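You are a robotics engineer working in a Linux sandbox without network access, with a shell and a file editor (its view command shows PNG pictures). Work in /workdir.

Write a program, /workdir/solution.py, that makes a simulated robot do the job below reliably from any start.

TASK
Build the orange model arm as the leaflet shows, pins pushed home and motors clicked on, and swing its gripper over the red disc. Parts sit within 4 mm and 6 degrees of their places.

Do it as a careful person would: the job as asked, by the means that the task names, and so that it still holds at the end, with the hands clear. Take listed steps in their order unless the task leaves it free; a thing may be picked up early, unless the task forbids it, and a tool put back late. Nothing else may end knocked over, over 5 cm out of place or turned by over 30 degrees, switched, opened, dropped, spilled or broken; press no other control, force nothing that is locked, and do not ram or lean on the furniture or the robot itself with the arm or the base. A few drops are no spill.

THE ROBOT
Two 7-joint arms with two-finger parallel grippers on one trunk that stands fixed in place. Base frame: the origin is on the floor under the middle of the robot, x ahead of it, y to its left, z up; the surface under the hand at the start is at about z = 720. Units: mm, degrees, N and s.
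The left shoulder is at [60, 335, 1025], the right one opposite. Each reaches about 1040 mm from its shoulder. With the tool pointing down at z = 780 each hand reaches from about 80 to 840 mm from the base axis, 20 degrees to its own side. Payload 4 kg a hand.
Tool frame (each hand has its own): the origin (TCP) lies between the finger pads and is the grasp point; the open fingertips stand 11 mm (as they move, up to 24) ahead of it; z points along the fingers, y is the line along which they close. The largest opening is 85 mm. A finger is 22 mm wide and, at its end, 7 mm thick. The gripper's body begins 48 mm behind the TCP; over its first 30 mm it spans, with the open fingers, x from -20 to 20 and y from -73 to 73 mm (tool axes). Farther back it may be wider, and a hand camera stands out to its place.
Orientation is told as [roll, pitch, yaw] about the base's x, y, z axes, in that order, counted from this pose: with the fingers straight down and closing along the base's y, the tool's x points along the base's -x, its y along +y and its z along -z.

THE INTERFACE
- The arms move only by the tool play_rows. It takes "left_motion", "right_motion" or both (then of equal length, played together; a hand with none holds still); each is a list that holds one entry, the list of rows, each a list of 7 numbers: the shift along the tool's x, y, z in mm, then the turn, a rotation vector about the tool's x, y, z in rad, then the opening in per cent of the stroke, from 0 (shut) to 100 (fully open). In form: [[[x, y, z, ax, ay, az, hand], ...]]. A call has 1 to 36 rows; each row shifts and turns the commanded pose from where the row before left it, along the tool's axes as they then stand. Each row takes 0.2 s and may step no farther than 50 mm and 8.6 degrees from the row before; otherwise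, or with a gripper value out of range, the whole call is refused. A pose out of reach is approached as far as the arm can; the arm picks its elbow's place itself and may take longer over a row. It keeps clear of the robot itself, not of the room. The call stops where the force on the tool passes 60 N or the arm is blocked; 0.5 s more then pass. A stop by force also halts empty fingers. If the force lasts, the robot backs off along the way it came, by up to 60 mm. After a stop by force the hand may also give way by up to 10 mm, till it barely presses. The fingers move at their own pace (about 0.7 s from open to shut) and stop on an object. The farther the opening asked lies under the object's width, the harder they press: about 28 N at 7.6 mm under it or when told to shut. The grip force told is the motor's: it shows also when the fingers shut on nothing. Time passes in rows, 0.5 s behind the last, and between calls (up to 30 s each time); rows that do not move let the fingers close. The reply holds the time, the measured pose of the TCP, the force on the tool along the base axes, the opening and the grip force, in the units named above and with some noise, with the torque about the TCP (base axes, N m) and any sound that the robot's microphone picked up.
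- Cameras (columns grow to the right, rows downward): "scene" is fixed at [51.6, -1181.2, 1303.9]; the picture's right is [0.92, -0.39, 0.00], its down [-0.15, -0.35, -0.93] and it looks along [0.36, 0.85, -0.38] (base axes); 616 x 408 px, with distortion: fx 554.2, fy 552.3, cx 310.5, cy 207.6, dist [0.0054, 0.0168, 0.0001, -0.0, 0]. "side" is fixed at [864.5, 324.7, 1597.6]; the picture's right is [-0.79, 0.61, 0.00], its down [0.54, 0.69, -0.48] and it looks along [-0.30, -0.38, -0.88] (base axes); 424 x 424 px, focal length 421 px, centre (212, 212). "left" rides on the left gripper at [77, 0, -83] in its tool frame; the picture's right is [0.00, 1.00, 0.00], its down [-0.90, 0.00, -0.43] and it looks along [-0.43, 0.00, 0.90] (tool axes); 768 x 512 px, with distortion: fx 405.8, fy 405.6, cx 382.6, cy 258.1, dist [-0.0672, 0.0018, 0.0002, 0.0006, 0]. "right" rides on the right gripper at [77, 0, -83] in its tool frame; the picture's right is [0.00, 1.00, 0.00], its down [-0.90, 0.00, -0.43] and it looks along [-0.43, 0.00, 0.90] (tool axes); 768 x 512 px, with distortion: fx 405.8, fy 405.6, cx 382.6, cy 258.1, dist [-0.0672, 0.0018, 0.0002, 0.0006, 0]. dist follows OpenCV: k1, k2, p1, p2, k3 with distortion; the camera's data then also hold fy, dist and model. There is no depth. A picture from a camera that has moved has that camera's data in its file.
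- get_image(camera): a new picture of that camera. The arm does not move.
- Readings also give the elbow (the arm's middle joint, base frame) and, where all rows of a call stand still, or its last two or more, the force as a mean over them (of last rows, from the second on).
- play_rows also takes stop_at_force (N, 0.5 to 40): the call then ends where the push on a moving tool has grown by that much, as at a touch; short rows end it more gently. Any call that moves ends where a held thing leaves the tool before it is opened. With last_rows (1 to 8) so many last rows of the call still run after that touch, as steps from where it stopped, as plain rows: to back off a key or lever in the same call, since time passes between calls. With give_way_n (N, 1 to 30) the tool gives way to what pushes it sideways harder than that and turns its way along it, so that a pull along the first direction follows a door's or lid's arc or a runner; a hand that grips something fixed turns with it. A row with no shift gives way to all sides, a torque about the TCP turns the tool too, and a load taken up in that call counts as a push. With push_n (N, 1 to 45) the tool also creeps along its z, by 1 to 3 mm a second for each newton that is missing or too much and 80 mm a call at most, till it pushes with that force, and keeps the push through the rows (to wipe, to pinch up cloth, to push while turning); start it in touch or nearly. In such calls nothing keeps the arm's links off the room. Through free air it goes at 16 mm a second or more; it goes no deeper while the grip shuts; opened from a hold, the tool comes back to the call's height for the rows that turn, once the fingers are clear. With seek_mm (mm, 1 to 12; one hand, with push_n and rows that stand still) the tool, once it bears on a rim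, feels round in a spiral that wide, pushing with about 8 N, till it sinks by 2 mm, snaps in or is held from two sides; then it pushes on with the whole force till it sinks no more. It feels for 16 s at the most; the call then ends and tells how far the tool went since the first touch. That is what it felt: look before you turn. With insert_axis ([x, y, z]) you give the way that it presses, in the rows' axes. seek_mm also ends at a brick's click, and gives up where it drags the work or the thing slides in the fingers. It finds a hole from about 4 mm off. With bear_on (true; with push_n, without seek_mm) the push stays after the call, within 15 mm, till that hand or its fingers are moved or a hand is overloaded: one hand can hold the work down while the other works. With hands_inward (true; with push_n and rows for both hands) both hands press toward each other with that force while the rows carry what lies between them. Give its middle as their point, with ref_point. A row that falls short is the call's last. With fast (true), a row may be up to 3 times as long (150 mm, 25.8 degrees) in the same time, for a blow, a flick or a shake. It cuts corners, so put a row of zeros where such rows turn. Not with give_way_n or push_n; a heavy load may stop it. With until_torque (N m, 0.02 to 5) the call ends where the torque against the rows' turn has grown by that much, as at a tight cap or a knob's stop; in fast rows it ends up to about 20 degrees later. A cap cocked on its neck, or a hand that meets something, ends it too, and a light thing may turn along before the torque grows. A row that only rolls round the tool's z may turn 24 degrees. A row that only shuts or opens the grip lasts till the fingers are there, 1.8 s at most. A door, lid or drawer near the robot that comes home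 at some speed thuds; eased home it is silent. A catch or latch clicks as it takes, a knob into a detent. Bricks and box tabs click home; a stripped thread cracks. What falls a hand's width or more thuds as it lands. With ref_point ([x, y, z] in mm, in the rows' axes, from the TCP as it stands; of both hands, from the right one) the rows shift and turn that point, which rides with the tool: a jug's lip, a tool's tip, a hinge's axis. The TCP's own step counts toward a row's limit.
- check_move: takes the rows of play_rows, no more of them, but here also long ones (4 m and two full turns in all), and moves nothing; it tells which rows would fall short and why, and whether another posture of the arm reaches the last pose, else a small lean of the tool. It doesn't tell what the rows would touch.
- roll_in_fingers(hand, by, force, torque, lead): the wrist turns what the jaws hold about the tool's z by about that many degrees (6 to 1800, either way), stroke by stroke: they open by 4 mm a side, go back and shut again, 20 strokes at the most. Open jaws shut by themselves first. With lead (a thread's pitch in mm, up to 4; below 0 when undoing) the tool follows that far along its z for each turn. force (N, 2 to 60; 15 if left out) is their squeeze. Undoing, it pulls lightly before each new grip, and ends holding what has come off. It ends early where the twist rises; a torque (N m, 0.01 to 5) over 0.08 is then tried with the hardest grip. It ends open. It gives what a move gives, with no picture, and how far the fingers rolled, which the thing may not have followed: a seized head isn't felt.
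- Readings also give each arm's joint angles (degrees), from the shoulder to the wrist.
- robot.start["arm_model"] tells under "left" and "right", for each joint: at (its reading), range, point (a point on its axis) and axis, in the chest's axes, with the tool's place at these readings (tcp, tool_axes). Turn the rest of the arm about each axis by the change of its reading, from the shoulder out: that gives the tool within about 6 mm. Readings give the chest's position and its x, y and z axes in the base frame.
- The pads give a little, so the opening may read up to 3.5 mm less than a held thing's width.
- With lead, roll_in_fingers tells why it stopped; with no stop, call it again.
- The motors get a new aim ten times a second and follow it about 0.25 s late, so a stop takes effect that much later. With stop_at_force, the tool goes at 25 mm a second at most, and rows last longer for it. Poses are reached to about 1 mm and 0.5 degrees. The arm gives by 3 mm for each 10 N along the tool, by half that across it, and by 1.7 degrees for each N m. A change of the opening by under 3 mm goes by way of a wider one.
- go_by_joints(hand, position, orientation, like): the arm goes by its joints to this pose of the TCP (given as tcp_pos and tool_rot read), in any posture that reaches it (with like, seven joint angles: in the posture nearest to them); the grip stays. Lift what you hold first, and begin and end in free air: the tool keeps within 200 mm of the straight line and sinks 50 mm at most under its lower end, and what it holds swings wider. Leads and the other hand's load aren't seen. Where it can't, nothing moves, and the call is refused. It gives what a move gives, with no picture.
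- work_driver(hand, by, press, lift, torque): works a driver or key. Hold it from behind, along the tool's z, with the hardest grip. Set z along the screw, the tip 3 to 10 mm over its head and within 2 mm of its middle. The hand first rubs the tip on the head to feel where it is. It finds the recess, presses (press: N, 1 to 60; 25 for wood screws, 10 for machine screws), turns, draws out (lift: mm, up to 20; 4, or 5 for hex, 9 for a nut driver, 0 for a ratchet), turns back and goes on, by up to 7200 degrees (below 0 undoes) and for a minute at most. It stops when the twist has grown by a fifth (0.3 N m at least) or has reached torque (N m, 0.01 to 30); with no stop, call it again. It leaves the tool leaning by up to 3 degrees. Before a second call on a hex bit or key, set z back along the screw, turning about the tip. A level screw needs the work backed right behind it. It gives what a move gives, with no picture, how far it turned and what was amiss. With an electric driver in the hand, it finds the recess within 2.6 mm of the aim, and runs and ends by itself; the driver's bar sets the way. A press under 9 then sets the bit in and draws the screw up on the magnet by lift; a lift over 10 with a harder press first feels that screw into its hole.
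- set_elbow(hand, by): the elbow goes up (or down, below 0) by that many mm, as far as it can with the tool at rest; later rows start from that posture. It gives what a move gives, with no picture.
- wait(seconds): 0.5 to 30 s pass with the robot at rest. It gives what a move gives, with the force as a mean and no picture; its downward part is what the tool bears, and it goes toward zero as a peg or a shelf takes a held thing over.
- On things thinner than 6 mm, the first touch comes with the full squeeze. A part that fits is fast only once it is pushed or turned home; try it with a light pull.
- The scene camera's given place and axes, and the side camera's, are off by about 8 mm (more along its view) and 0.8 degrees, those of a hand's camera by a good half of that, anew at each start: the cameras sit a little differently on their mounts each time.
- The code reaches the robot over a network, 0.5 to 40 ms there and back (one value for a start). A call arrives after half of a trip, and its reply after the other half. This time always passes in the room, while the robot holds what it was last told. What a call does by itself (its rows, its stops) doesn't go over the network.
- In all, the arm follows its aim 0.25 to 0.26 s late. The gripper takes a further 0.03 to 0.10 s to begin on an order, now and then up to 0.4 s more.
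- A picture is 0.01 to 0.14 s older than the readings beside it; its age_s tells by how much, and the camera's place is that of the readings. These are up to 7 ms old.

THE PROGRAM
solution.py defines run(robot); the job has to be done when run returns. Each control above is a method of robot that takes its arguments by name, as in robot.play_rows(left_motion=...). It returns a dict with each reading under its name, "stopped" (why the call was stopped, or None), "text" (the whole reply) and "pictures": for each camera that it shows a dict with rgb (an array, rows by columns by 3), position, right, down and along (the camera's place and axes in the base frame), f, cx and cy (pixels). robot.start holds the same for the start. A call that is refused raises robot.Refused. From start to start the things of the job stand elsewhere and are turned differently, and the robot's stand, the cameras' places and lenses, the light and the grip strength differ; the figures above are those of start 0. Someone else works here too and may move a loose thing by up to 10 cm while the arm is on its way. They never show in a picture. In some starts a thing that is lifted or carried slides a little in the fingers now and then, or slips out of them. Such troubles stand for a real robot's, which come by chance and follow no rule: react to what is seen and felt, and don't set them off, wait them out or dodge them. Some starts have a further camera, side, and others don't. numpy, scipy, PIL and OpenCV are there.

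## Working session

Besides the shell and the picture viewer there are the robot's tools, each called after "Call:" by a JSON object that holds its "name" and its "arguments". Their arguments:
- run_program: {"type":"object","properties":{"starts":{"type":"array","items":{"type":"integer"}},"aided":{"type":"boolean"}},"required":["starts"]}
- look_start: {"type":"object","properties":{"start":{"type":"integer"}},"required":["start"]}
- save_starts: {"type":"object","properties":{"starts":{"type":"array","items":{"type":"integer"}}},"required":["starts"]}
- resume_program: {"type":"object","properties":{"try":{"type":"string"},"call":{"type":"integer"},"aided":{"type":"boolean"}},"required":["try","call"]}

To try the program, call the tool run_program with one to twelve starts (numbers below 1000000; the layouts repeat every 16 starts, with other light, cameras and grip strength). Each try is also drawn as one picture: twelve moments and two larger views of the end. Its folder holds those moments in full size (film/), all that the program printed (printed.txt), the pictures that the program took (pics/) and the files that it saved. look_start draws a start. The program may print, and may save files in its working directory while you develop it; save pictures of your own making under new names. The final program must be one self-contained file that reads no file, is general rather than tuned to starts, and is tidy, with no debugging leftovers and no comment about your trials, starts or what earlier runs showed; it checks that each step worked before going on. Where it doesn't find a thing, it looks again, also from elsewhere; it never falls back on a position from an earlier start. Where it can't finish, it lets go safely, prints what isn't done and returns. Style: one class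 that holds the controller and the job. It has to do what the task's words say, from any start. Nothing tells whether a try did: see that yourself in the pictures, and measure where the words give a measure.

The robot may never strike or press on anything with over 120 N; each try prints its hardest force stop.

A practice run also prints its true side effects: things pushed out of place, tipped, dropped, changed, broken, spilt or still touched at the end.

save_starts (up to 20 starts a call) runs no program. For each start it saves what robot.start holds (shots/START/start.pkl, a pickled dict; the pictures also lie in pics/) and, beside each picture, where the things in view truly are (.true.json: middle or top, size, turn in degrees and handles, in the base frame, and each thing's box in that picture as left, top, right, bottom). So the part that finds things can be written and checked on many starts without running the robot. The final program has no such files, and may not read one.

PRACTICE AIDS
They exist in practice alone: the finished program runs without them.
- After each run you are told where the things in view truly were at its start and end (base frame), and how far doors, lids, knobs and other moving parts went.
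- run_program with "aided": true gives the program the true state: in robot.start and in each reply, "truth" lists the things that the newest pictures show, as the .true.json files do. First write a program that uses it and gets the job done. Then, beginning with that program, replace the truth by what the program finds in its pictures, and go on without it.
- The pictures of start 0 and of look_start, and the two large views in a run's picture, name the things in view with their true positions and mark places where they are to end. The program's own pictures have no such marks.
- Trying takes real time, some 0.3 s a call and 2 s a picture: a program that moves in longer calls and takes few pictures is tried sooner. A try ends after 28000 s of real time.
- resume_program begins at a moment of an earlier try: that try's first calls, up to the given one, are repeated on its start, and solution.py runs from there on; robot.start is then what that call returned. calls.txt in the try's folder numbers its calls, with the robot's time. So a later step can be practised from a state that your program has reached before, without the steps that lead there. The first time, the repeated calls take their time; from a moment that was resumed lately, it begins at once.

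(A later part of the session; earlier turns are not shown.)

```bash
cd /workdir; cat src/j_*.py src/k_*.py
```

```text
    # ------------------------------------------------------------ handling

    def let_go(self, hand, opening):
        """Opens the fingers, leaves the load where it is, and draws back."""
        load = self.held.pop(hand, None)
        if load:
            self.places[load.name] = self.tool(hand) @ inverse(load.pose)
        self.set_fingers(hand, opening)
        self.move(hand, backed(self.aim[hand], 25), 9)
        self.move(hand, backed(self.aim[hand], HOVER - 25))

    def clasp(self, hand, name, T, grip):
        """Goes from hovering to tool pose T and shuts the fingers. False if they don't close on the part."""
        if self.creep(hand, T, T[:3, 2], (22, 6)):
            opening = self.opening[hand]
            self.set_fingers(hand, 0)
            if abs(self.width(hand) - grip.width) < 5:
                self.held[hand] = SimpleNamespace(name=name, **vars(hold(grip.square, grip.width)))
                return True
            self.set_fingers(hand, opening)
        self.let_go(hand, self.opening[hand])
        return False

    def take(self, hand, name, pick):
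        """Picks up a lying part, after a last look at it."""
        self.park(OTHER[hand])
        self.set_fingers(hand, pick.opening)
        if not self.travel(hand, backed(pick.pose, HOVER), pick.pose):
            return False
        view, before = self.look(hand), self.places[name]
        found = self.refine(name, [view], before, RESTING, (8, 5, 3, 2, 2))
        if found.score < FOUND:
            self.lose(name)
            return False
        self.places[name] = found.pose
        self.check_around([view], name)
        if self.missing or misfit(self.kit[name], before, found.pose) > 4:
            return False
        if not self.clasp(hand, name, found.pose @ inverse(before) @ pick.pose, pick.grip):
            self.lose(name)
            return False
        P, step, lift = self.places.pop(name), STEP[name], 25 * Z
        if step.parent in ("plate", *self.built) and self.off_seat(step, P)[1] < 6:
            lift = -(self.seat(step)[:3, :3] @ step.way) * (step.depth + 15)
        return self.move(hand, shift(*lift) @ self.aim[hand], 9)

    def follow_load(self, hand, views):
        """Measures how a part sits in the fingers, also after it has slid. Gives how well the views show it."""
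        load = self.held[hand]
        thing, tool = self.kit[load.name], self.tool(hand)
        T = tool @ inverse(load.pose)
        found = self.refine(load.name, views, T, GRIPPED, (8, 5, 3, 2, 2), tool)
        if found.score < SURE:
            turns = [tool @ turn(Y, degrees) @ inverse(load.pose) for degrees in (0, *range(-72, 73, 6))]
            spots = grid(np.arange(-24, 25, 2), [0], np.arange(-10, 31, 2)) @ tool[:3, :3].T
            for P in match(views, thing, turns, spots, 4, self.scenery(load.name)):
                found = max(found, self.refine(load.name, views, P, GRIPPED, (5, 3, 2, 2), tool),
                            key=lambda each: each.score - min(misfit(thing, T, each.pose) / 100, 0.1))
        if found.score > SEEN:
            load.pose = inverse(found.pose) @ tool
        return found.score

    def pass_over(self, giver, passing):
        """Hands the load to the other hand."""
        taker, load = OTHER[giver], self.held[giver]
        self.set_fingers(taker, passing.opening)
        if not (self.park(taker) and self.travel(giver, passing.meeting @ load.pose)):
            return False
        planned = load.pose
        self.follow_load(giver, [self.look(giver)])
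        if misfit(self.kit[load.name], inverse(planned), inverse(load.pose)) > 3:
            return False
        T = self.tool(giver) @ inverse(load.pose) @ passing.taken.pose
        if not self.travel(taker, backed(T, HOVER), backed(T, 10)):
            return False
        found = self.refine(load.name, [self.look(taker)], self.tool(giver) @ inverse(load.pose), (2, 2, 2, 1, 1, 1))
        if giver not in self.held or not self.clasp(taker, load.name, found.pose @ passing.taken.pose, passing.taken):
            return False
        self.held.pop(giver, None)
        self.let_go(giver, min(OPEN, load.width + 12))
        return self.park(giver)

    def bring(self, name, P, path):
        """One move toward holding a part so that it can be put at pose P. Gives hand and stance once it can."""
        hand, grips = self.holder(name), self.kit[name].grips
        if hand is None:
            plan = self.plan(name, P, path, grips) or self.plan(name, P, path, leaning(grips))
            if plan is None:
                return self.move_aside(name) if self.best_stance(name, P, grips, path) else self.make_room(name, P)
            if not self.take(plan.hand, name, plan.pick):
                return None
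            hand = plan.hand
        load = self.held[hand]
        put = self.stances(hand, name, P, [load], path)[1](0)
        if put is None or put.cost > 7:
            puts = self.shortlist(grips, self.stances(OTHER[hand], name, P, grips, path), 25)
            passing = self.plan_passing(name, hand, [SimpleNamespace(grip=load, cost=0)], puts,
                                        put.cost - 2 if put else np.inf)
            if passing:
                self.pass_over(hand, passing)
                return None
        if put is None:
            self.lay_down(hand)
        return put and (hand, put)

    def lay_down(self, hand):
        """Lays the load on a free patch of the table, in whichever way this grip allows."""
        load = self.held[hand]
        thing, path = self.kit[load.name], [back * Z for back in (0, 10, 30)]
        for P in self.free_spots(load.name):
            put = self.stances(hand, load.name, P, [load], path)[1](0)
            if put and put.cost < 7 and self.park(OTHER[hand]) and self.travel(hand, shift(z=30) @ put.pose, put.pose):
                self.follow_load(hand, [self.look(hand)])
                drop = self.height(thing.form, self.tool(hand) @ inverse(load.pose))
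                self.move(hand, shift(z=-drop - 1) @ self.tool(hand), 5, stop_at_force=4)
                self.let_go(hand, put.opening)
                if load.name in self.places:
                    found = self.settle_on(load.name, [self.look(hand)], P @ put.twin)
                    self.places[load.name] = found.pose
                    if found.score < FOUND:
                        self.lose(load.name)
            if hand not in self.held:
                return
        raise Stuck(f"there is no room to lay down the {load.name}")

    def best_stance(self, name, P, grips, path=(np.zeros(3),)):
        """The hand and the stance that suit a part at pose P best, or None."""
        options = [(hand, stance) for hand in SIDE
                   for stance in self.shortlist(grips, self.stances(hand, name, P, grips, path), 8)]
        return min(options, key=lambda entry: entry[1].cost, default=None)

    def move_aside(self, name, tried=()):
        """Takes a loose part by any grip and lays it on a free patch."""
        grips, P = self.kit[name].grips, self.places[name]
        option = self.best_stance(name, P, grips) or self.best_stance(name, P, leaning(grips))
        if option is None:
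            self.make_room(name, P, tried)
        elif self.take(option[0], name, option[1]):
            self.lay_down(option[0])

    def make_room(self, name, P, tried=()):
        """Moves the loose part aside that lies nearest to a part's pose P."""
        near = self.loose_near(self.kit[name].form, [P], 100, name, *tried)
        if not near:
            raise Stuck(f"there is no room for the hand at the {name}")
        self.move_aside(near[0], (name, *tried))

    # ------------------------------------------------------------ putting together

    def follow(self, name, spread=SEATED):
        """Measures a built part anew; whatever stands on it goes along. Gives how well the recent views show it."""
        thing, T = self.kit[name], self.places[name]
        found = self.refine(name, self.recent, T, spread, (8, 5, 3, 2, 2))
        if found.score < SURE and found.share > 0.2 and name in SWINGING:
            turns = [self.swung(degrees) @ T for degrees in (0, *np.arange(-30, 31, 1.5))]
            for P in match(self.recent[-3:], thing, turns, grid((-3, 0, 3), (-3, 0, 3), [0]), 2)[:2]:
                found = max(found, self.refine(name, self.recent, P, spread),
                            key=lambda each: each.score - min(misfit(thing, T, each.pose) / 100, 0.1))
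        if found.score > SEEN and found.share > 0.3:
            self.shift_built(name, found.pose @ inverse(T))
        return found.score * (found.share > 0.3)

    def swung(self, degrees):
        """The change of pose by a swing about the pedestal."""
        axis = pose(self.middle("pedestal"))
        return axis @ turn(Z, degrees) @ inverse(axis)

    def shift_built(self, name, change):
        self.places[name] = change @ self.places[name]
        for each in STEPS:
            if each.parent == name and each.name in self.built:
                self.shift_built(each.name, change)

    def follow_chain(self, name, spread=SEATED):
        """Measures a built part and all that it stands on, from the plate up."""
        if name != "plate":
            self.follow_chain(STEP[name].parent, spread)
            self.follow(name, spread)

    def off_seat(self, step, T):
        """How far a part at T stands out of its seat and beside it (mm), and how far it is turned from it (degrees)."""
        thing, own = self.kit[step.name], inverse(self.seat(step)) @ T
        out = -own[:3, 3] @ step.way
        turned = (angle(own[:3, 2], Z) if thing.is_round or step.name == "turret"
                  else min(apart(own, twin)[1] for twin in thing.twins))
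        return out, np.linalg.norm(own[:3, 3] + out * step.way), turned

    def sits(self, step, slack):
        """Whether a part is in its seat, standing out of it by less than the slack."""
        out, beside, turned = self.off_seat(step, self.places[step.name])
        return out < slack and beside < 6 and turned < 12

    def seen_at_seat(self, step):
        """Whether the recent views show a part at its seat. It counts as built if it sits there, as loose if it sticks."""
        best = SimpleNamespace(score=0.0)
        for out in np.arange(0, step.depth + 5, 6):
            P = self.berth(step) @ shift(*(-out * step.way))
            found = self.refine(step.name, self.recent, P, (1.5, 1.5, 1.5, 2, 2, 3), (8, 5, 3, 2, 2))
            best = found if found.score > best.score + 0.03 else best
            if best.score > SURE:
                break
        if best.score > FOUND:
            self.places[step.name] = best.pose
            if self.sits(step, 17 if step.proud else 6 if step.clicks else 3.5):
                self.built.append(step.name)
                if step.proud or step.clicks:
                    self.unfastened.add(step.name)
        return best.score > FOUND

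    def check_seat(self, step):
        """Measures a part that was left at its seat, from further sides if there is any doubt."""
        for count in range(3):
            if count:
                self.look_at(self.middle(step.name, self.seat(step)), 240, self.recent, slants=(35, 55), name=step.name)
            if step.parent != "plate":
                self.follow(step.parent)
            seen = self.seen_at_seat(step)
            if step.name in self.built or seen and count:
                return
        self.lose(step.name)

    def line_up(self, step, hand):
        """Measures the load and its seat, with the other hand looking on where one view isn't enough. False if unseen."""
        def measure():
            return self.follow_load(hand, views), 1.0 if step.parent == "plate" else self.follow(step.parent)

        views = [self.look(hand)]
        scores = (0, 0) if step.depth > 25 or self.misses[step.name] else measure()
        if min(scores) < FOUND:
            tip = step.way * ((self.kit[step.name].form.points @ step.way).max() - step.depth - 10)
            views += self.look_at(apply(self.berth(step), tip), 230, slants=(45, 60, 75), name=step.name,
                                  along=self.tool(hand)[:3, 1])
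            if not self.park(OTHER[hand]) or hand not in self.held:
                return False
            scores = measure()
        if scores[0] < SEEN:
            self.lay_down(hand)
        elif scores[1] < SEEN:
            self.misses[step.name] += 1
            if self.misses[step.name] > 3:
                self.lose(step.parent)
        return min(scores) >= SEEN

    def push_in(self, step, hand, T, way):
        """Pushes the load along the way to tool pose T, yielding to what rubs it sideways. Gives the mm it stays short."""
        def short():
            return (T[:3, 3] - self.tool(hand)[:3, 3]) @ way

        def busy():
            return hand in self.held and (short() > 2.5 or step.clicks and self.clicks == clicks)

        clicks, end, left = self.clicks, shift(*(way * (0 if step.proud else 1.5))) @ T, np.inf
        self.move(hand, end, 4, stop_at_force=step.force)
        while busy() and short() < left - 1.5:
            left = short()
            self.play(hand, [self.aim[hand]] * 2)
            felt = np.array(self.reading.get(hand + "_mean force", self.reading[hand + "_force"]))
            aside = felt - (felt @ way) * way
            nudge = shift(*(1.5 * unit(aside) * (np.linalg.norm(aside) > 0.6)))
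            end = nudge @ end
            self.move(hand, nudge @ shift(*(-3 * way)) @ self.aim[hand])
            self.move(hand, end, 2.5, stop_at_force=step.force)
        if busy() and step.force > 3:
            self.play(hand, [self.aim[hand]] * 3, push_n=14 if step.clicks else 8, seek_mm=4,
                      insert_axis=[float(v) for v in way @ self.aim[hand][:3, :3]])
        return short()

    def insert(self, step, hand, put):
        """Brings the held part before its seat, lines it up by eye, and pushes it in by feel."""
        load, hover = self.held[hand], shift(*self.way_in(step, self.berth(step))[-1]) @ put.pose
        if not (self.park(OTHER[hand]) and self.travel(hand, hover, put.pose) and self.line_up(step, hand)):
            return
        P, misses = self.berth(step), self.misses[step.name]
        T, way = P @ put.twin @ load.pose, P[:3, :3] @ step.way
        if sum(apart(T, put.pose)) > 10:
            return
        if misses > 1:
            T = shift(*(P @ turn(Z, 135 * misses))[:3, 0] * 1.5) @ T
        clicks, self.recent = self.clicks, []
        self.creep(hand, shift(*(-way * (step.depth + 2))) @ T, way, (8, 3))
        short = self.push_in(step, hand, T, way) if hand in self.held else np.inf
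        if hand not in self.held or short > max(2.5, 0.55 * step.depth - 2):
            self.misses[step.name] += 1
            self.move(hand, shift(*(-way * max(step.depth + 20 - short, 15))) @ self.aim[hand], 6)
            return
        self.let_go(hand, put.opening)
        self.look(hand)
        self.check_seat(step)
        if step.clicks and self.clicks > clicks:
            self.unfastened.discard(step.name)

    def approach(self, name, grips, path=(np.zeros(3),)):
        """Brings a hand to one of the tool poses at a built part, after a last look. Gives the hand, or None."""
        P = self.seat(STEP[name]) if STEP[name].proud else self.places[name]
        option = self.best_stance(name, P, grips, path)
        if option is None:
            return self.make_room(name, P)
        hand, stance = option
        self.park(OTHER[hand])
        self.set_fingers(hand, stance.opening)
        if not self.travel(hand, backed(stance.pose, HOVER), stance.pose):
            return None
        anchor = STEP[name].parent if STEP[name].proud else name
        before = self.places[anchor]
        self.look(hand)
        self.follow(anchor)
        T, self.recent = self.places[anchor] @ inverse(before) @ stance.pose, []
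        if self.creep(hand, T, T[:3, 2], (22, 6)):
            return hand
        self.let_go(hand, stance.opening)

    def squeeze(self, step):
        """Pushes a pin in with one finger, then shuts the fingers across its head and the far side of the joint."""
        way = self.seat(step)[:3, :3] @ step.way
        grips = [hold(shift(z=-1) @ aligned(Y, Z) @ turn(Z, roll) @ shift(z=bite - fingertip(74)), 74, cost, (0,))
                 for roll in (0, 180) for bite, cost in ((7, 0), (3, 1))]
        hand = self.approach(step.name, grips, [0 * way, 9 * way, 21 * way])
        if hand:
            start = self.aim[hand]
            self.move(hand, shift(*(21 * way)) @ start, 4, stop_at_force=3)
            self.move(hand, backed(shift(*(8.6 * way)) @ start, fingertip(49) - fingertip(74)), 6)
            self.set_fingers(hand, 0)
            if 44 < self.width(hand) < 49.5:
                self.unfastened.remove(step.name)
                self.places[step.name] = self.seat(step)
            self.let_go(hand, 68)
            self.look(hand)
            self.follow_chain(step.name)

    def press(self, step):
        """Presses a motor down with the shut fingertips till it clicks on."""
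        hand = self.approach(step.name, [hold(shift(z=34) @ turn(Y, 180 + lean) @ shift(z=-fingertip(0)), 0, 0, (0,))
                                         for lean in (0, -15, 15)])
        if hand:
            self.move(hand, shift(z=-22) @ self.aim[hand], 3, stop_at_force=20)
            self.unfastened.remove(step.name)
            self.let_go(hand, 0)
            self.look(hand)
            self.follow_chain(step.name)

    def swing_left(self):
        """By how many degrees the arm has yet to swing for its gripper to hang over the middle of the disc."""
        axis = self.middle("pedestal")
        return (heading(self.middle("disc") - axis) - heading(self.middle("gripper") - axis) + 180) % 360 - 180

    def swing(self):
        """Leads the end of the forearm round the pedestal, loosely between the fingers."""
        grips = [hold(shift(155, 0, 13) @ turn(Y, 180 + lean) @ turn(Z, roll) @ shift(z=5 - fingertip(36)), 36)
                 for lean in (0, -15, 15) for roll in (0, 180)]
        hand = self.approach("forearm", grips)
        if hand:
            axis, degrees, start = self.middle("pedestal"), self.swing_left(), self.aim[hand]
            self.set_fingers(hand, 35)
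            parts = np.linspace(0, degrees + 0.6 * np.sign(degrees), int(abs(degrees) / 1.5) + 2)[1:]
            self.play(hand, [self.swung(part) @ start for part in parts], stop_at_force=8)
            self.shift_built("turret", self.swung(heading(self.tool(hand)[:3, 3] - axis) - heading(start[:3, 3] - axis)))
            self.let_go(hand, 56)
            self.look(hand)
            self.follow("forearm", SWUNG)
            self.follow("gripper")

    # ------------------------------------------------------------ the steps

    def open_steps(self):
        return [step for step in STEPS if step.name not in self.built or step.name in self.unfastened]

    def assemble(self, step):
        """One move toward having this step of the leaflet done."""
        for hand in [hand for hand, load in self.held.items() if load.name != step.name]:
            return self.lay_down(hand)
        if step.name in self.unfastened:
            return self.squeeze(step) if step.proud else self.press(step)
        P = self.berth(step)
        path = self.way_in(step, P)
        if not self.held:
            for name in self.missing:
                return self.find(name)
            for name in self.loose_near(self.kit[step.name].form, [shift(*each) @ P for each in path], 4, step.name):
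                return self.move_aside(name)
        ready = self.bring(step.name, P, path)
        if ready:
            self.insert(step, *ready)

    def build(self):
        """Works through the steps that are still open, in the leaflet's order."""
        tries = dict.fromkeys(STEP, 0)
        while self.open_steps():
            step = self.open_steps()[0]
            tries[step.name] += 1
            if tries[step.name] > 18:
                raise Stuck(f"the {step.name} would not go on")
            self.assemble(step)
            if step not in self.open_steps():
                self.shunned = []

    def swing_over(self):
        for _ in range(5):
            if abs(self.swing_left()) < 0.6:
                return
            for hand in list(self.held):
                self.lay_down(hand)
            self.swing()

    def inspect(self):
        """Looks at the model from three sides, measures every part anew, and reopens the steps that have come undone."""
        views = []
        for _ in range(3):
            views += self.look_at(self.middle("plate") + 110 * Z, 300, views, slants=(45, 60))
        doubts = [step for step in STEPS if self.follow(step.name, SWUNG) < SEEN or not self.sits(step, 3)]
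        for step in doubts:
            if all(each.parent != step.name for each in STEPS):
                self.built.remove(step.name)
                self.check_seat(step)

    def let_go_safely(self, hand):
        """Lays the load on a free patch, or else sets it down where it is."""
        with contextlib.suppress(Stuck):
            self.lay_down(hand)
        if hand in self.held:
            self.move(hand, shift(z=self.table - self.tool(hand)[2, 3]) @ self.aim[hand], 5, stop_at_force=4)
            self.let_go(hand, min(OPEN, self.width(hand) + 12))

    def work(self):
        self.survey(*self.tour())
        for _ in range(4):
            self.build()
            self.swing_over()
            self.inspect()
            if not self.open_steps() and abs(self.swing_left()) < 1.2:
                return
        raise Stuck("the model does not pass its last check")

    def run(self):
        try:
            self.work()
            print("The arm is built, and its gripper hangs over the disc.")
        except (Stuck, self.robot.Refused) as reason:
            print(f"Stopped: {reason}.")
            print("Not done:", *(f"the {step.name};" for step in self.open_steps()), "the swing over the disc.")
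        with contextlib.suppress(self.robot.Refused):
            for hand in list(self.held):
                self.let_go_safely(hand)
            for hand in SIDE:
                self.park(hand)
```

```bash
cd /workdir; cat src/h_*.py; cat dev/harness.py; cat dev/ld.py; cat dev/dry.py; cat dev/sub.py
```

```text
    # ------------------------------------------------------------ seeing

    def view_of(self, hand, picture):
        view, other = make_view(picture), OTHER[hand]
        view.hand, view.tool, view.camera = hand, self.tool(hand), self.tool(hand) @ self.mounts[hand]
        view.screens = [(shape(hand_shape(round(self.width(hand))).solids[:8]), view.tool, 0.5),
                        (hand_shape(round(self.width(other))), self.tool(other), 1.5)]
        return view

    def look(self, hand):
        """A new picture. The last few are kept until the model is touched again."""
        self.recent = self.recent[-5:] + [self.view_of(hand, self.robot.get_image(camera=hand)["pictures"][hand])]
        return self.recent[-1]

    def look_at(self, target, distance, unlike=(), hands=tuple(SIDE), slants=(10, 30), ways=range(0, 360, 30), name=None,
                along=None):
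        """A picture of a spot, from a free place that differs from the views given: a list of one view, or of none.

        name: the thing at the spot. along: a line that the camera should look along.
        """
        eyes = [turn(Z, way) @ turn(Y, slant) @ shift(z=distance) for slant in slants for way in ways]
        poses = np.array([pose(target) @ eye @ turn(X, 180) @ roll @ inverse(CAMERA) for eye in eyes for roll in ROUND[::2]])
        hands = [hand for hand in hands if hand not in self.held]
        spots, form = target + grid(*[(-12, 12)] * 2, (0, 15)), hand_shape(round(OPEN))
        clouds = self.obstacles() + [placed(body, T) for hand in self.held for body, T in self.bodies(hand, self.tool(hand))]
        screens = [(hand_shape(round(self.width(hand))), self.tool(hand), 1.5) for hand in self.held]
        costs, sights = [np.zeros(0)], unit((poses @ CAMERA)[:, :3, 3] - target)
        for hand in hands:
            cost = self.strain(hand, poses) + np.array([np.dot(apart(self.aim[hand], T), (1 / 400, 1 / 120)) for T in poses])
            if along is not None:
                cost += 8 * (1 - abs(sights @ along))
            for view in unlike:
                cost += 4 * ramp(angle(sights, view.camera[:3, 3] - target), 45, 10)
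                cost += 3 * (view.hand == hand) * ramp(np.array([apart(view.tool, T)[1] for T in poses]), 90, 20)
            costs.append(cost)
        costs = np.concatenate(costs)

        def judge(k):
            hand, T = hands[k // len(poses)], poses[k % len(poses)]
            eye = SimpleNamespace(screens=screens, camera=T @ CAMERA)
            if min(least_gap(form, T, clouds, 26), self.height(form, T)) > 25:
                return SimpleNamespace(k=k, hand=hand, pose=T,
                                       cost=costs[k] + 8 * covered(eye, spots, self.scenery(name, "plate")).mean())

        for _ in range(3):
            best = cheapest(costs, judge)
            if best is None:
                break
            if (OTHER[best.hand] in self.held or self.park(OTHER[best.hand])) and self.travel(best.hand, best.pose):
                self.set_fingers(best.hand, OPEN)
                return [self.look(best.hand)]
            costs[best.k] = np.inf
        return []

    def middle(self, name, T=None):
        return apply(self.places[name] if T is None else T, self.kit[name].form.middle)

    def refine(self, name, views, T, spread, reaches=(6, 4, 2.5, 2, 2), axes=None):
        """Fits a thing to the views from pose T; the spread is along the room's axes, or those given."""
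        thing, others = self.kit[name], self.scenery(name)
        frame = inverse(T) @ (pose(self.middle(name, T)) if axes is None else axes)
        views = best_views(views, apply(T, thing.cloud[::len(thing.cloud) // 20]))
        T = fit(views, thing.form, T, spread, others, reaches, frame)
        score, share = rate(views, thing, T, others)
        return SimpleNamespace(pose=T, score=score, share=share)

    def overlaps(self, name, T):
        """Whether a thing at T would lie deep in the table or in another known thing."""
        cloud = apply(T, self.kit[name].cloud[::5])
        return cloud[:, 2].min() < self.table - 3 or any(gap(form, P, cloud, 0) < -3.5 for form, P in self.scenery(name))

    def settle_on(self, name, views, T):
        """The best fit near T: lying flat, or else leaning on something."""
        best = self.refine(name, views, T, RESTING, (8, 5, 3, 2, 2))
        if 0.15 < best.score < 0.8 and name not in FIXTURES:
            if least_gap(self.kit[name].form, best.pose, self.obstacles(name), 6) < 6:
                leaning = self.refine(name, views, best.pose, LEANING, (12, 10, 8, 6, 4, 2.5, 2, 2))
                if leaning.score > best.score + 0.05:
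                    return leaning
        return best

    def search(self, name, views, rests, effort=1):
        """Looks for a thing in the views, lying on the table or the plate in one of the rests."""
        thing = self.kit[name]
        shrink = 4 if thing.form.radius > 100 else 2
        pitch = 2.0 * shrink
        spots = grid(np.arange(340, 1050 if name == "leaflet" else 980, pitch), np.arange(-750, 700, pitch), [self.table])
        if "plate" in self.places and name != "plate":
            x, y, _ = apply(inverse(self.places["plate"]), spots).T
            spots[:, 2] += 10 * ((abs(x - 70) < 125) & (abs(y) < 60))
            spots = spots[(x > BENCH[0, 0] - 60) & (x < BENCH[1, 0]) & (y > BENCH[0, 1])]
        best = SimpleNamespace(pose=None, score=0.0, share=0.0)
        for rest in rests if views else ():
            rest = shift(*-apply(rest, thing.form.middle)[:2]) @ rest
            radius = np.linalg.norm(apply(rest, thing.form.points)[:, :2], axis=1).max()
            repeats = sum(angle(twin[:3, :3] @ rest[2, :3], rest[2, :3]) < 1 for twin in thing.twins)
            yaws = np.arange(0, 360 / repeats, min(15, np.degrees(1.5 * pitch / radius)))
            if name in FIXTURES:
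                yaws = yaws[abs((yaws - heading(X if name == "leaflet" else -Y) + 180) % 360 - 180) < 25]
            for T in match(views, thing, [turn(Z, yaw) @ rest for yaw in yaws], spots, shrink, self.scenery(name), effort):
                found = self.settle_on(name, views, T)
                if found.score > best.score and found.share > 0.45 and not self.overlaps(name, found.pose):
                    best = found
                if best.score > (0.75 if len(rests) == 1 else 0.82):
                    return best
        return self.polish(name, views, best) if best.score > 0.3 else best

    def polish(self, name, views, found):
        """Starts a fit anew from a little to each side, in case it has caught on a neighbouring edge."""
        along = unit(found.pose[:3, np.argmax(self.kit[name].form.reach * (abs(found.pose[2, :3]) < 0.7))] * (1, 1, 0))
        nudged = [self.refine(name, views, shift(*(5 * sign * way)) @ found.pose, RESTING, (4, 3, 2, 2))
                  for way in (along, np.cross(Z, along)) for sign in (1, -1)]
        return max([found] + nudged, key=lambda each: each.score)

    def recognise(self, name, views, effort=1):
        """The best pose of a part in the views: lying as usual, in the rack if it is a pin, or in any other way."""
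        rests, options = self.kit[name].rests, []
        for slot in RACK if "pin" in name else ():
            found = self.refine(name, views, self.places["stand"] @ slot, (3, 3, 1, 4, 4, 4))
            if found.score > FOUND and not any(
                    other != name and self.kit[other] is self.kit[name] and misfit(self.kit[name], T, found.pose) < 10
                    for other, T in self.places.items()):
                return found
        options.append(self.search(name, views, rests[:1], effort))
        if options[0].score < 0.68 and effort > 1:
            options.append(self.search(name, views, rests[1:], effort))
        return max(options, key=lambda found: found.score)

    def find(self, name):
        """Looks for a missing part from ever new places: around where it was last, then all over the bench."""
        near, views = np.r_[self.middle(name, self.missing[name])[:2], self.table], []
        tour = sorted(apply(self.places["plate"], grid((-230, 70, 370), (-110, 130), [0])),
                      key=lambda spot: np.linalg.norm(spot - near))
        for target in [near, near] + 2 * tour:
            self.unknown_height = 60.0
            views = views[-4:] + self.look_at(target, 380, views[-4:])
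            if STEP[name].parent in ("plate", *self.built) and self.seen_at_seat(STEP[name]):
                break
            found = self.recognise(name, views[-2:], 2)
            if found.score > 0.35:
                views += self.look_at(self.middle(name, found.pose), 270, views[-2:], slants=(15, 35))
                found = max(self.settle_on(name, views[-3:], found.pose), self.recognise(name, views[-3:], 2),
                            key=lambda each: each.score)
            if found.score > FOUND and found.share > 0.9:
                self.places[name] = found.pose
                break
        else:
            raise Stuck(f"the {name} was not found")
        self.unknown_height = 0.0
        del self.missing[name]
        self.check_around(views[-3:], name)

    def lose(self, name):
        """Notes that a part is not where it was thought to be, and so is nothing that stood on it."""
        for each in [each.name for each in STEPS if each.parent == name and each.name in self.built]:
            self.lose(each)
        self.missing[name] = self.places.pop(name)
        self.built = [each for each in self.built if each != name]
        self.unfastened.discard(name)

    def check_around(self, views, but):
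        """Follows the loose parts that the views show well, and notes those that are gone."""
        for name in [name for name in self.places if name not in (but, *FIXTURES, *self.built)]:
            score, share = rate(views, self.kit[name], self.places[name], self.scenery(name))
            if share > 0.8 and score < 0.3:
                found = self.refine(name, views, self.places[name], RESTING, (10, 6, 4, 2.5, 2))
                if found.score > FOUND:
                    self.places[name] = found.pose
                elif found.score < 0.3:
                    self.lose(name)

    def gauge(self, views, names, reaches, seen=None):
        """Fits the mounts of both cameras, the table's height and the named things to the views."""
        for reach in reaches:
            things = [(self.kit[name].form, self.places[name]) for name in names]
            self.mounts, poses, rise = calibrate(views, things, self.mounts, reach, seen)
            self.places.update(zip(names, poses))
            self.table, seen = self.table + rise, None
            for view in views:
                view.camera = view.tool @ self.mounts[view.hand]

    def find_fixture(self, name, views, target, distance, **aspect):
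        """Finds the plate, the stand or the leaflet in the last views, taking more of them if need be."""
        for count in range(6):
            found = [self.search(name, [view], self.kit[name].rests, 2) for view in views[-1 if count else 0:]]
            if any(each.score > 0.4 for each in found):
                self.places[name] = max(found, key=lambda each: each.score).pose
                return views
            views = views + self.look_at(target + 150 * Y * (0, 1, -1)[count % 3], distance, views, **aspect)
        raise Stuck(f"the {name} was not found")

    def tour(self):
        """Finds the plate and the leaflet, then takes pictures of the plate from all sides and of the whole bench."""
        views = [self.view_of(hand, self.robot.start["pictures"][hand]) for hand in SIDE]
        views = self.find_fixture("plate", views, np.array([620, 0, self.table]), 480)
        centre, gauges = self.middle("plate"), []
        views += self.find_fixture("leaflet", [], np.array([880, centre[1], self.table + 100]), 540,
                                   hands=["right"], slants=(45, 55), ways=(165, 180, 195))
        self.unknown_height = 120.0
        for hand, x in (("right", 760), ("right", 450), ("right", None), ("left", None), ("left", 450), ("left", 760)):
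            if x:
                views += self.look_at(np.array([x, centre[1] + 300 * SIDE[hand], self.table]), 400, [], [hand], (10, 25, 40))
            else:
                for _ in range(3):
                    gauges += self.look_at(centre, 320, gauges, [hand], (15, 30))
        return views, gauges

    def survey(self, views, gauges):
        """Gauges both hand cameras on the plate, finds every part, and gauges the cameras again on them all."""
        seen = [self.refine("plate", [view], self.places["plate"], (15, 15, 15, 1.5, 1.5, 3),
                            (24, 16, 10, 6, 4, 2.5, 2)).pose for view in gauges]
        self.gauge(gauges, ["plate"], (2, 4, 3, 2), seen)
        views = views + gauges
        for view in views:
            view.camera = view.tool @ self.mounts[view.hand]
        self.places["leaflet"] = self.refine("leaflet", views, self.places["leaflet"], RESTING, (14, 9, 6, 4, 2.5)).pose
        self.places["leaflet"][2, 3] = self.table
        stand = self.refine("stand", views, self.places["plate"] @ shift(-220, -15), RESTING)
        if stand.score > 0.35:
            self.places["stand"] = stand.pose
        else:
            self.find_fixture("stand", views, stand.pose[:3, 3], 330)
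        self.gauge(views, ["plate", "stand"], (4, 2.5))
        for effort, least in ((1, 0.62), (3, FOUND)):
            for name in [name for name in self.kit if name not in self.places]:
                found = self.recognise(name, views, effort)
                if found.score > least:
                    self.places[name] = found.pose
            self.gauge(views, [name for name in self.places if name != "leaflet"], (2.5, 2))
        self.missing = {name: pose(self.middle("plate")) for name in self.kit if name not in self.places}
        self.unknown_height = 0.0


# ================= dev harness
import pickle,time,os,traceback,copy,builtins,warnings; warnings.filterwarnings('ignore',message='Gimbal')
np.set_printoptions(suppress=True,linewidth=200,precision=1)
_log=open('log.txt','w',buffering=1)
def log(*a): builtins.print(*a,file=_log)
def print(*a): builtins.print(*a); log('>>',*a)
STATE=('arms','aim','opening','mounts','table','unknown_height','places','held','missing','built','clicks','unfastened','shunned','misses')
class Spy:
    def __init__(s,r): s.r=r; s.start=r.start; s.Refused=r.Refused; s.n=0; s.t=0; s.t0=time.time(); s.wall=0; s.depth=0
    def __getattr__(s,name):
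        f=getattr(s.r,name)
        def call(**kw):
            t=time.time(); pad='  '*s.depth
            try: L=f(**kw)
            except s.Refused as e: log(pad,'REFUSED',name,str(e)[:200]); s.n+=1; raise
            s.wall+=time.time()-t; s.n+=1; s.t=L.get('time',s.t)
            if name=='check_move':
                if any('fall short' in k and v for k,v in L.items()): log(pad,'check:',L['text'][:300].replace('\n',' | '))
            elif name!='get_image':
                h=kw.get('hand') or ('left' if 'left_motion' in kw else 'right')
                extra=[l[:260] for l in L['text'].split('\n') if not any(l.startswith(k) for k in('time','left_','right_','chest')) and 'joints allow' not in l]
                opt={k:(np.round(v,2).tolist()) for k,v in kw.items() if 'motion' not in k and k!='hand'}
                log(pad,f"#{s.n} {s.t:.0f}s/{time.time()-t:.1f} {h[0]} {len(kw.get(h+'_motion',[[]])[0])}",opt or '',L[h+'_tcp_pos'],L[h+'_tool_rot'],'F',L.get(h+'_mean force',L[h+'_force']),'w',L[h+'_grip_width'],L[h+'_gripper_force'],*extra,'J',np.round(L[h+'_joint angles']).astype(int))
            return L
        return call
def state_of(b): return {k:getattr(b,k) for k in STATE}
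def dump_view(b,hand,P,name):
    P=dict(P); P['last']={k:v for k,v in b.reading.items() if k!='pictures'}; P['cam']=hand
    P['state']=state_of(b)
    P['rgb']=cv2.imencode('.png',P['rgb'])[1]
    pickle.dump(P,open(name+'.pkl','wb'))
_view_of=Builder.view_of
def view_of(b,hand,P):
    v=_view_of(b,hand,P); v.name=f'v{b.robot.n:03d}{hand[0]}'
    if isinstance(b.robot,Spy): dump_view(b,hand,P,v.name); log('  '*b.robot.depth,'pic',v.name)
    return v
Builder.view_of=view_of
def brief(x):
    if isinstance(x,np.ndarray) and x.shape==(4,4): return f'<{x[:3,3]} {Rotation.from_matrix(x[:3,:3]).as_euler("xyz",degrees=True)}>'
    if isinstance(x,SimpleNamespace):
        if hasattr(x,'image'): return getattr(x,'name','view')
        if hasattr(x,'parent'): return x.name
        return '{'+' '.join(f'{k}={brief(v)}' for k,v in vars(x).items() if not callable(v))+'}'
    if isinstance(x,(list,tuple)): return '['+' '.join(brief(v) for v in x[:6])+']'
    if isinstance(x,(float,np.floating)): return f'{x:.2f}'
    return str(x)[:80]
def watch(*names,enter=True):
    for n in names:
        def mk(n,f):
            def g(b,*a,**k):
                r=b.robot; t=time.time(); w=r.wall
                if enter:
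                    log('  '*r.depth+f'{n}(',*[brief(x) for x in a],f') @{r.n}')
                    if n in('assemble','swing','inspect'): pickle.dump((state_of(b),r.n),open(f's{r.n:03d}.pkl','wb'))
                r.depth+=1
                try: out=f(b,*a,**k)
                finally: r.depth-=1
                if enter: log('  '*r.depth+f'={n}',brief(out),f'cpu {time.time()-t-r.wall+w:.1f}')
                else: log('  '*r.depth+f'{n}(',*[brief(x) for x in a[:2]],') =',brief(out),f'cpu {time.time()-t-r.wall+w:.1f}')
                return out
            return g
        if hasattr(Builder,n): setattr(Builder,n,mk(n,getattr(Builder,n)))
def resume(robot,f):
    b=Builder.__new__(Builder); st,n=pickle.load(open(f,'rb')); vars(b).update(st)
    b.robot=Spy(robot); b.robot.n=n; b.reading=robot.start; b.kit=make_kit(); b.recent=[]; return b
watch('find_fixture','tour','survey','find','assemble','take','pass_over','lay_down','move_aside','make_room','inspect','insert','follow_load','follow','lose','look_at','check_seat','approach','squeeze','press','swing','line_up','push_in'); watch('recognise','plan','plan_passing',enter=False)
_refine=Builder.refine
def refine(b,name,views,T,*a,**k):
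    r=_refine(b,name,views,T,*a,**k)
    import sys
    if sys._getframe(1).f_code.co_name not in('settle_on','polish','<listcomp>','recognise','survey'):
        d=to_step(inverse(T)@r.pose); log('  '*b.robot.depth,'refine',name,f'{r.score:.2f} {r.share:.2f}',brief(r.pose),'d',d[:3],d[3:]*57.3)
    return r
Builder.refine=refine

def seats(b):
    for n in b.built: log('   seat',n,np.array(b.off_seat(STEP[n],b.places[n])),brief(b.places[n]))
def finish(b):
    r=b.robot
    pickle.dump((state_of(b),r.n),open(f's{r.n:03d}.pkl','wb')); seats(b)
    print('built',len(b.built),'real',round(time.time()-r.t0),'robot',round(r.wall))
exec(open('/workdir/dev/base.py').read())
def load(run,name):
    """builder in the state it had at a picture, and that view"""
    f=glob.glob(f'/workdir/runs/{run}/v{name}*.pkl')[0]
    P=loadP(f); b=Builder.__new__(Builder); vars(b).update(P['state']); b.kit=make_kit(); b.recent=[]
    return b,bview(b,f)
def also(b,run,name):
    r=b.reading; v=bview(b,glob.glob(f'/workdir/runs/{run}/v{name}*.pkl')[0]); b.reading=r; return v
def br(T): return f'<{T[:3,3].round(1)} {Rotation.from_matrix(T[:3,:3]).as_euler("xyz",degrees=True).round(1)}>'
# kinematic dry run of the whole job with perfect vision
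__name__='x'
exec(open('dev/t16.py').read())
import traceback
_pr=Fake.play_rows
def play_rows(s,**kw):
    L=_pr(s,**kw); L['text']='heard: snap' if kw.get('stop_at_force') else ''; L['stopped']=None
    for h in SIDE:
        if h+'_motion' in kw and L[h+'_grip_width']<1: L[h+'_grip_width']=s.obj[h]
    for h in SIDE: L[h+'_joint angles']=postures(measure_arm(s.start,h),from_angles(L[h+'_tcp_pos'],L[h+'_tool_rot'])).joints[0,USUAL]
    s.t=getattr(s,'t',0)+0.7+0.2*len(next(v for k,v in kw.items() if 'motion' in k)[0])
    return L
Fake.play_rows=play_rows
Builder.look=lambda b,h: b.recent.append(SimpleNamespace(hand=h,tool=b.tool(h),camera=b.tool(h)@CAMERA)) or b.recent[-1]
Builder.refine=lambda b,n,v,T,*a,**k: SimpleNamespace(pose=T,score=0.9,share=1.0)
Builder.check_around=lambda *a:None
_cl=Builder.clasp
def clasp(b,h,n,T,g): b.robot.obj[h]=g.width; return _cl(b,h,n,T,g)
Builder.clasp=clasp
_sq=Builder.squeeze
def squeeze(b,s): b.robot.obj=dict.fromkeys(SIDE,47.6); return _sq(b,s)
Builder.squeeze=squeeze
ev=[]
def note(n,f):
    g=getattr(Builder,n)
    def w(b,*a,**k):
        r=g(b,*a,**k); s=f(b,a,r)
        if s: ev.append(s)
        return r
    setattr(Builder,n,w)
def tl(T): return round(angle(T[:3,2],-Z))
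_tr=Builder.travel
def travel(b,h,g,*e):
    t=time.time(); n=b.robot.rows; r=_tr(b,h,g,*e)
    if not r: ev.append(f'FAIL({h[0]},{g[:3,3].round()},{to_angles(g).round()})')
    elif time.time()-t>1.5: ev.append(f'(detour {time.time()-t:.0f}s {b.robot.rows-n}r)')
    return r
Builder.travel=travel
note('take',lambda b,a,r: f'\n   {a[1]} {a[0][0]}{tl(a[2].pose)}/{a[2].cost:.1f}')
note('pass_over',lambda b,a,r: f'pass{r}')
note('look_at',lambda b,a,r: f'eye {r[0].hand[0]}{angle(r[0].camera[:3,2],-Z):.0f}/{angle(r[0].camera[:3,2],b.tool(OTHER[r[0].hand])[:3,1]):.0f}' if r else 'NO EYE')
note('lay_down',lambda b,a,r: 'laid')
note('insert',lambda b,a,r: f'-> {a[1][0]}{tl(a[2].pose)}/{a[2].cost:.1f}')
note('approach',lambda b,a,r: r and f'+{a[0]} {r[0]}{tl(b.aim[r])}')
if __name__=='x':
  for k in map(int,sys.argv[1:]):
    b=from_truth(k); b.robot.obj=dict.fromkeys(SIDE,0); t=time.time(); ev.clear()
    try: b.build(); b.swing(); ev.append(f'left {b.swing_left():.1f}')
    except Stuck as e: ev.append('STUCK '+str(e))
    except Exception: ev.append(traceback.format_exc())
    out=[o.strip()[:170] for o in ' '.join(ev).split('\n   ') if not __import__('re').fullmatch(r'[a-z ]+ [lr](0|15)/[01]\.\d -> [lr](0|15)/[012]\.\d',o.strip())][:12]
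    print('layout',k,b.places['plate'][:2,3],f'calls {b.robot.n} sim {b.robot.t:.0f} cpu {time.time()-t:.0f}:',' | '.join(out),flush=True)
def sub(f,a,b,n=1):
    f=__import__('glob').glob(f'/workdir/src/{f}_*.py')[0] if len(f)==1 else f
    s=open(f).read(); assert s.count(a)==n,(f,a,s.count(a)); open(f,'w').write(s.replace(a,b))
```

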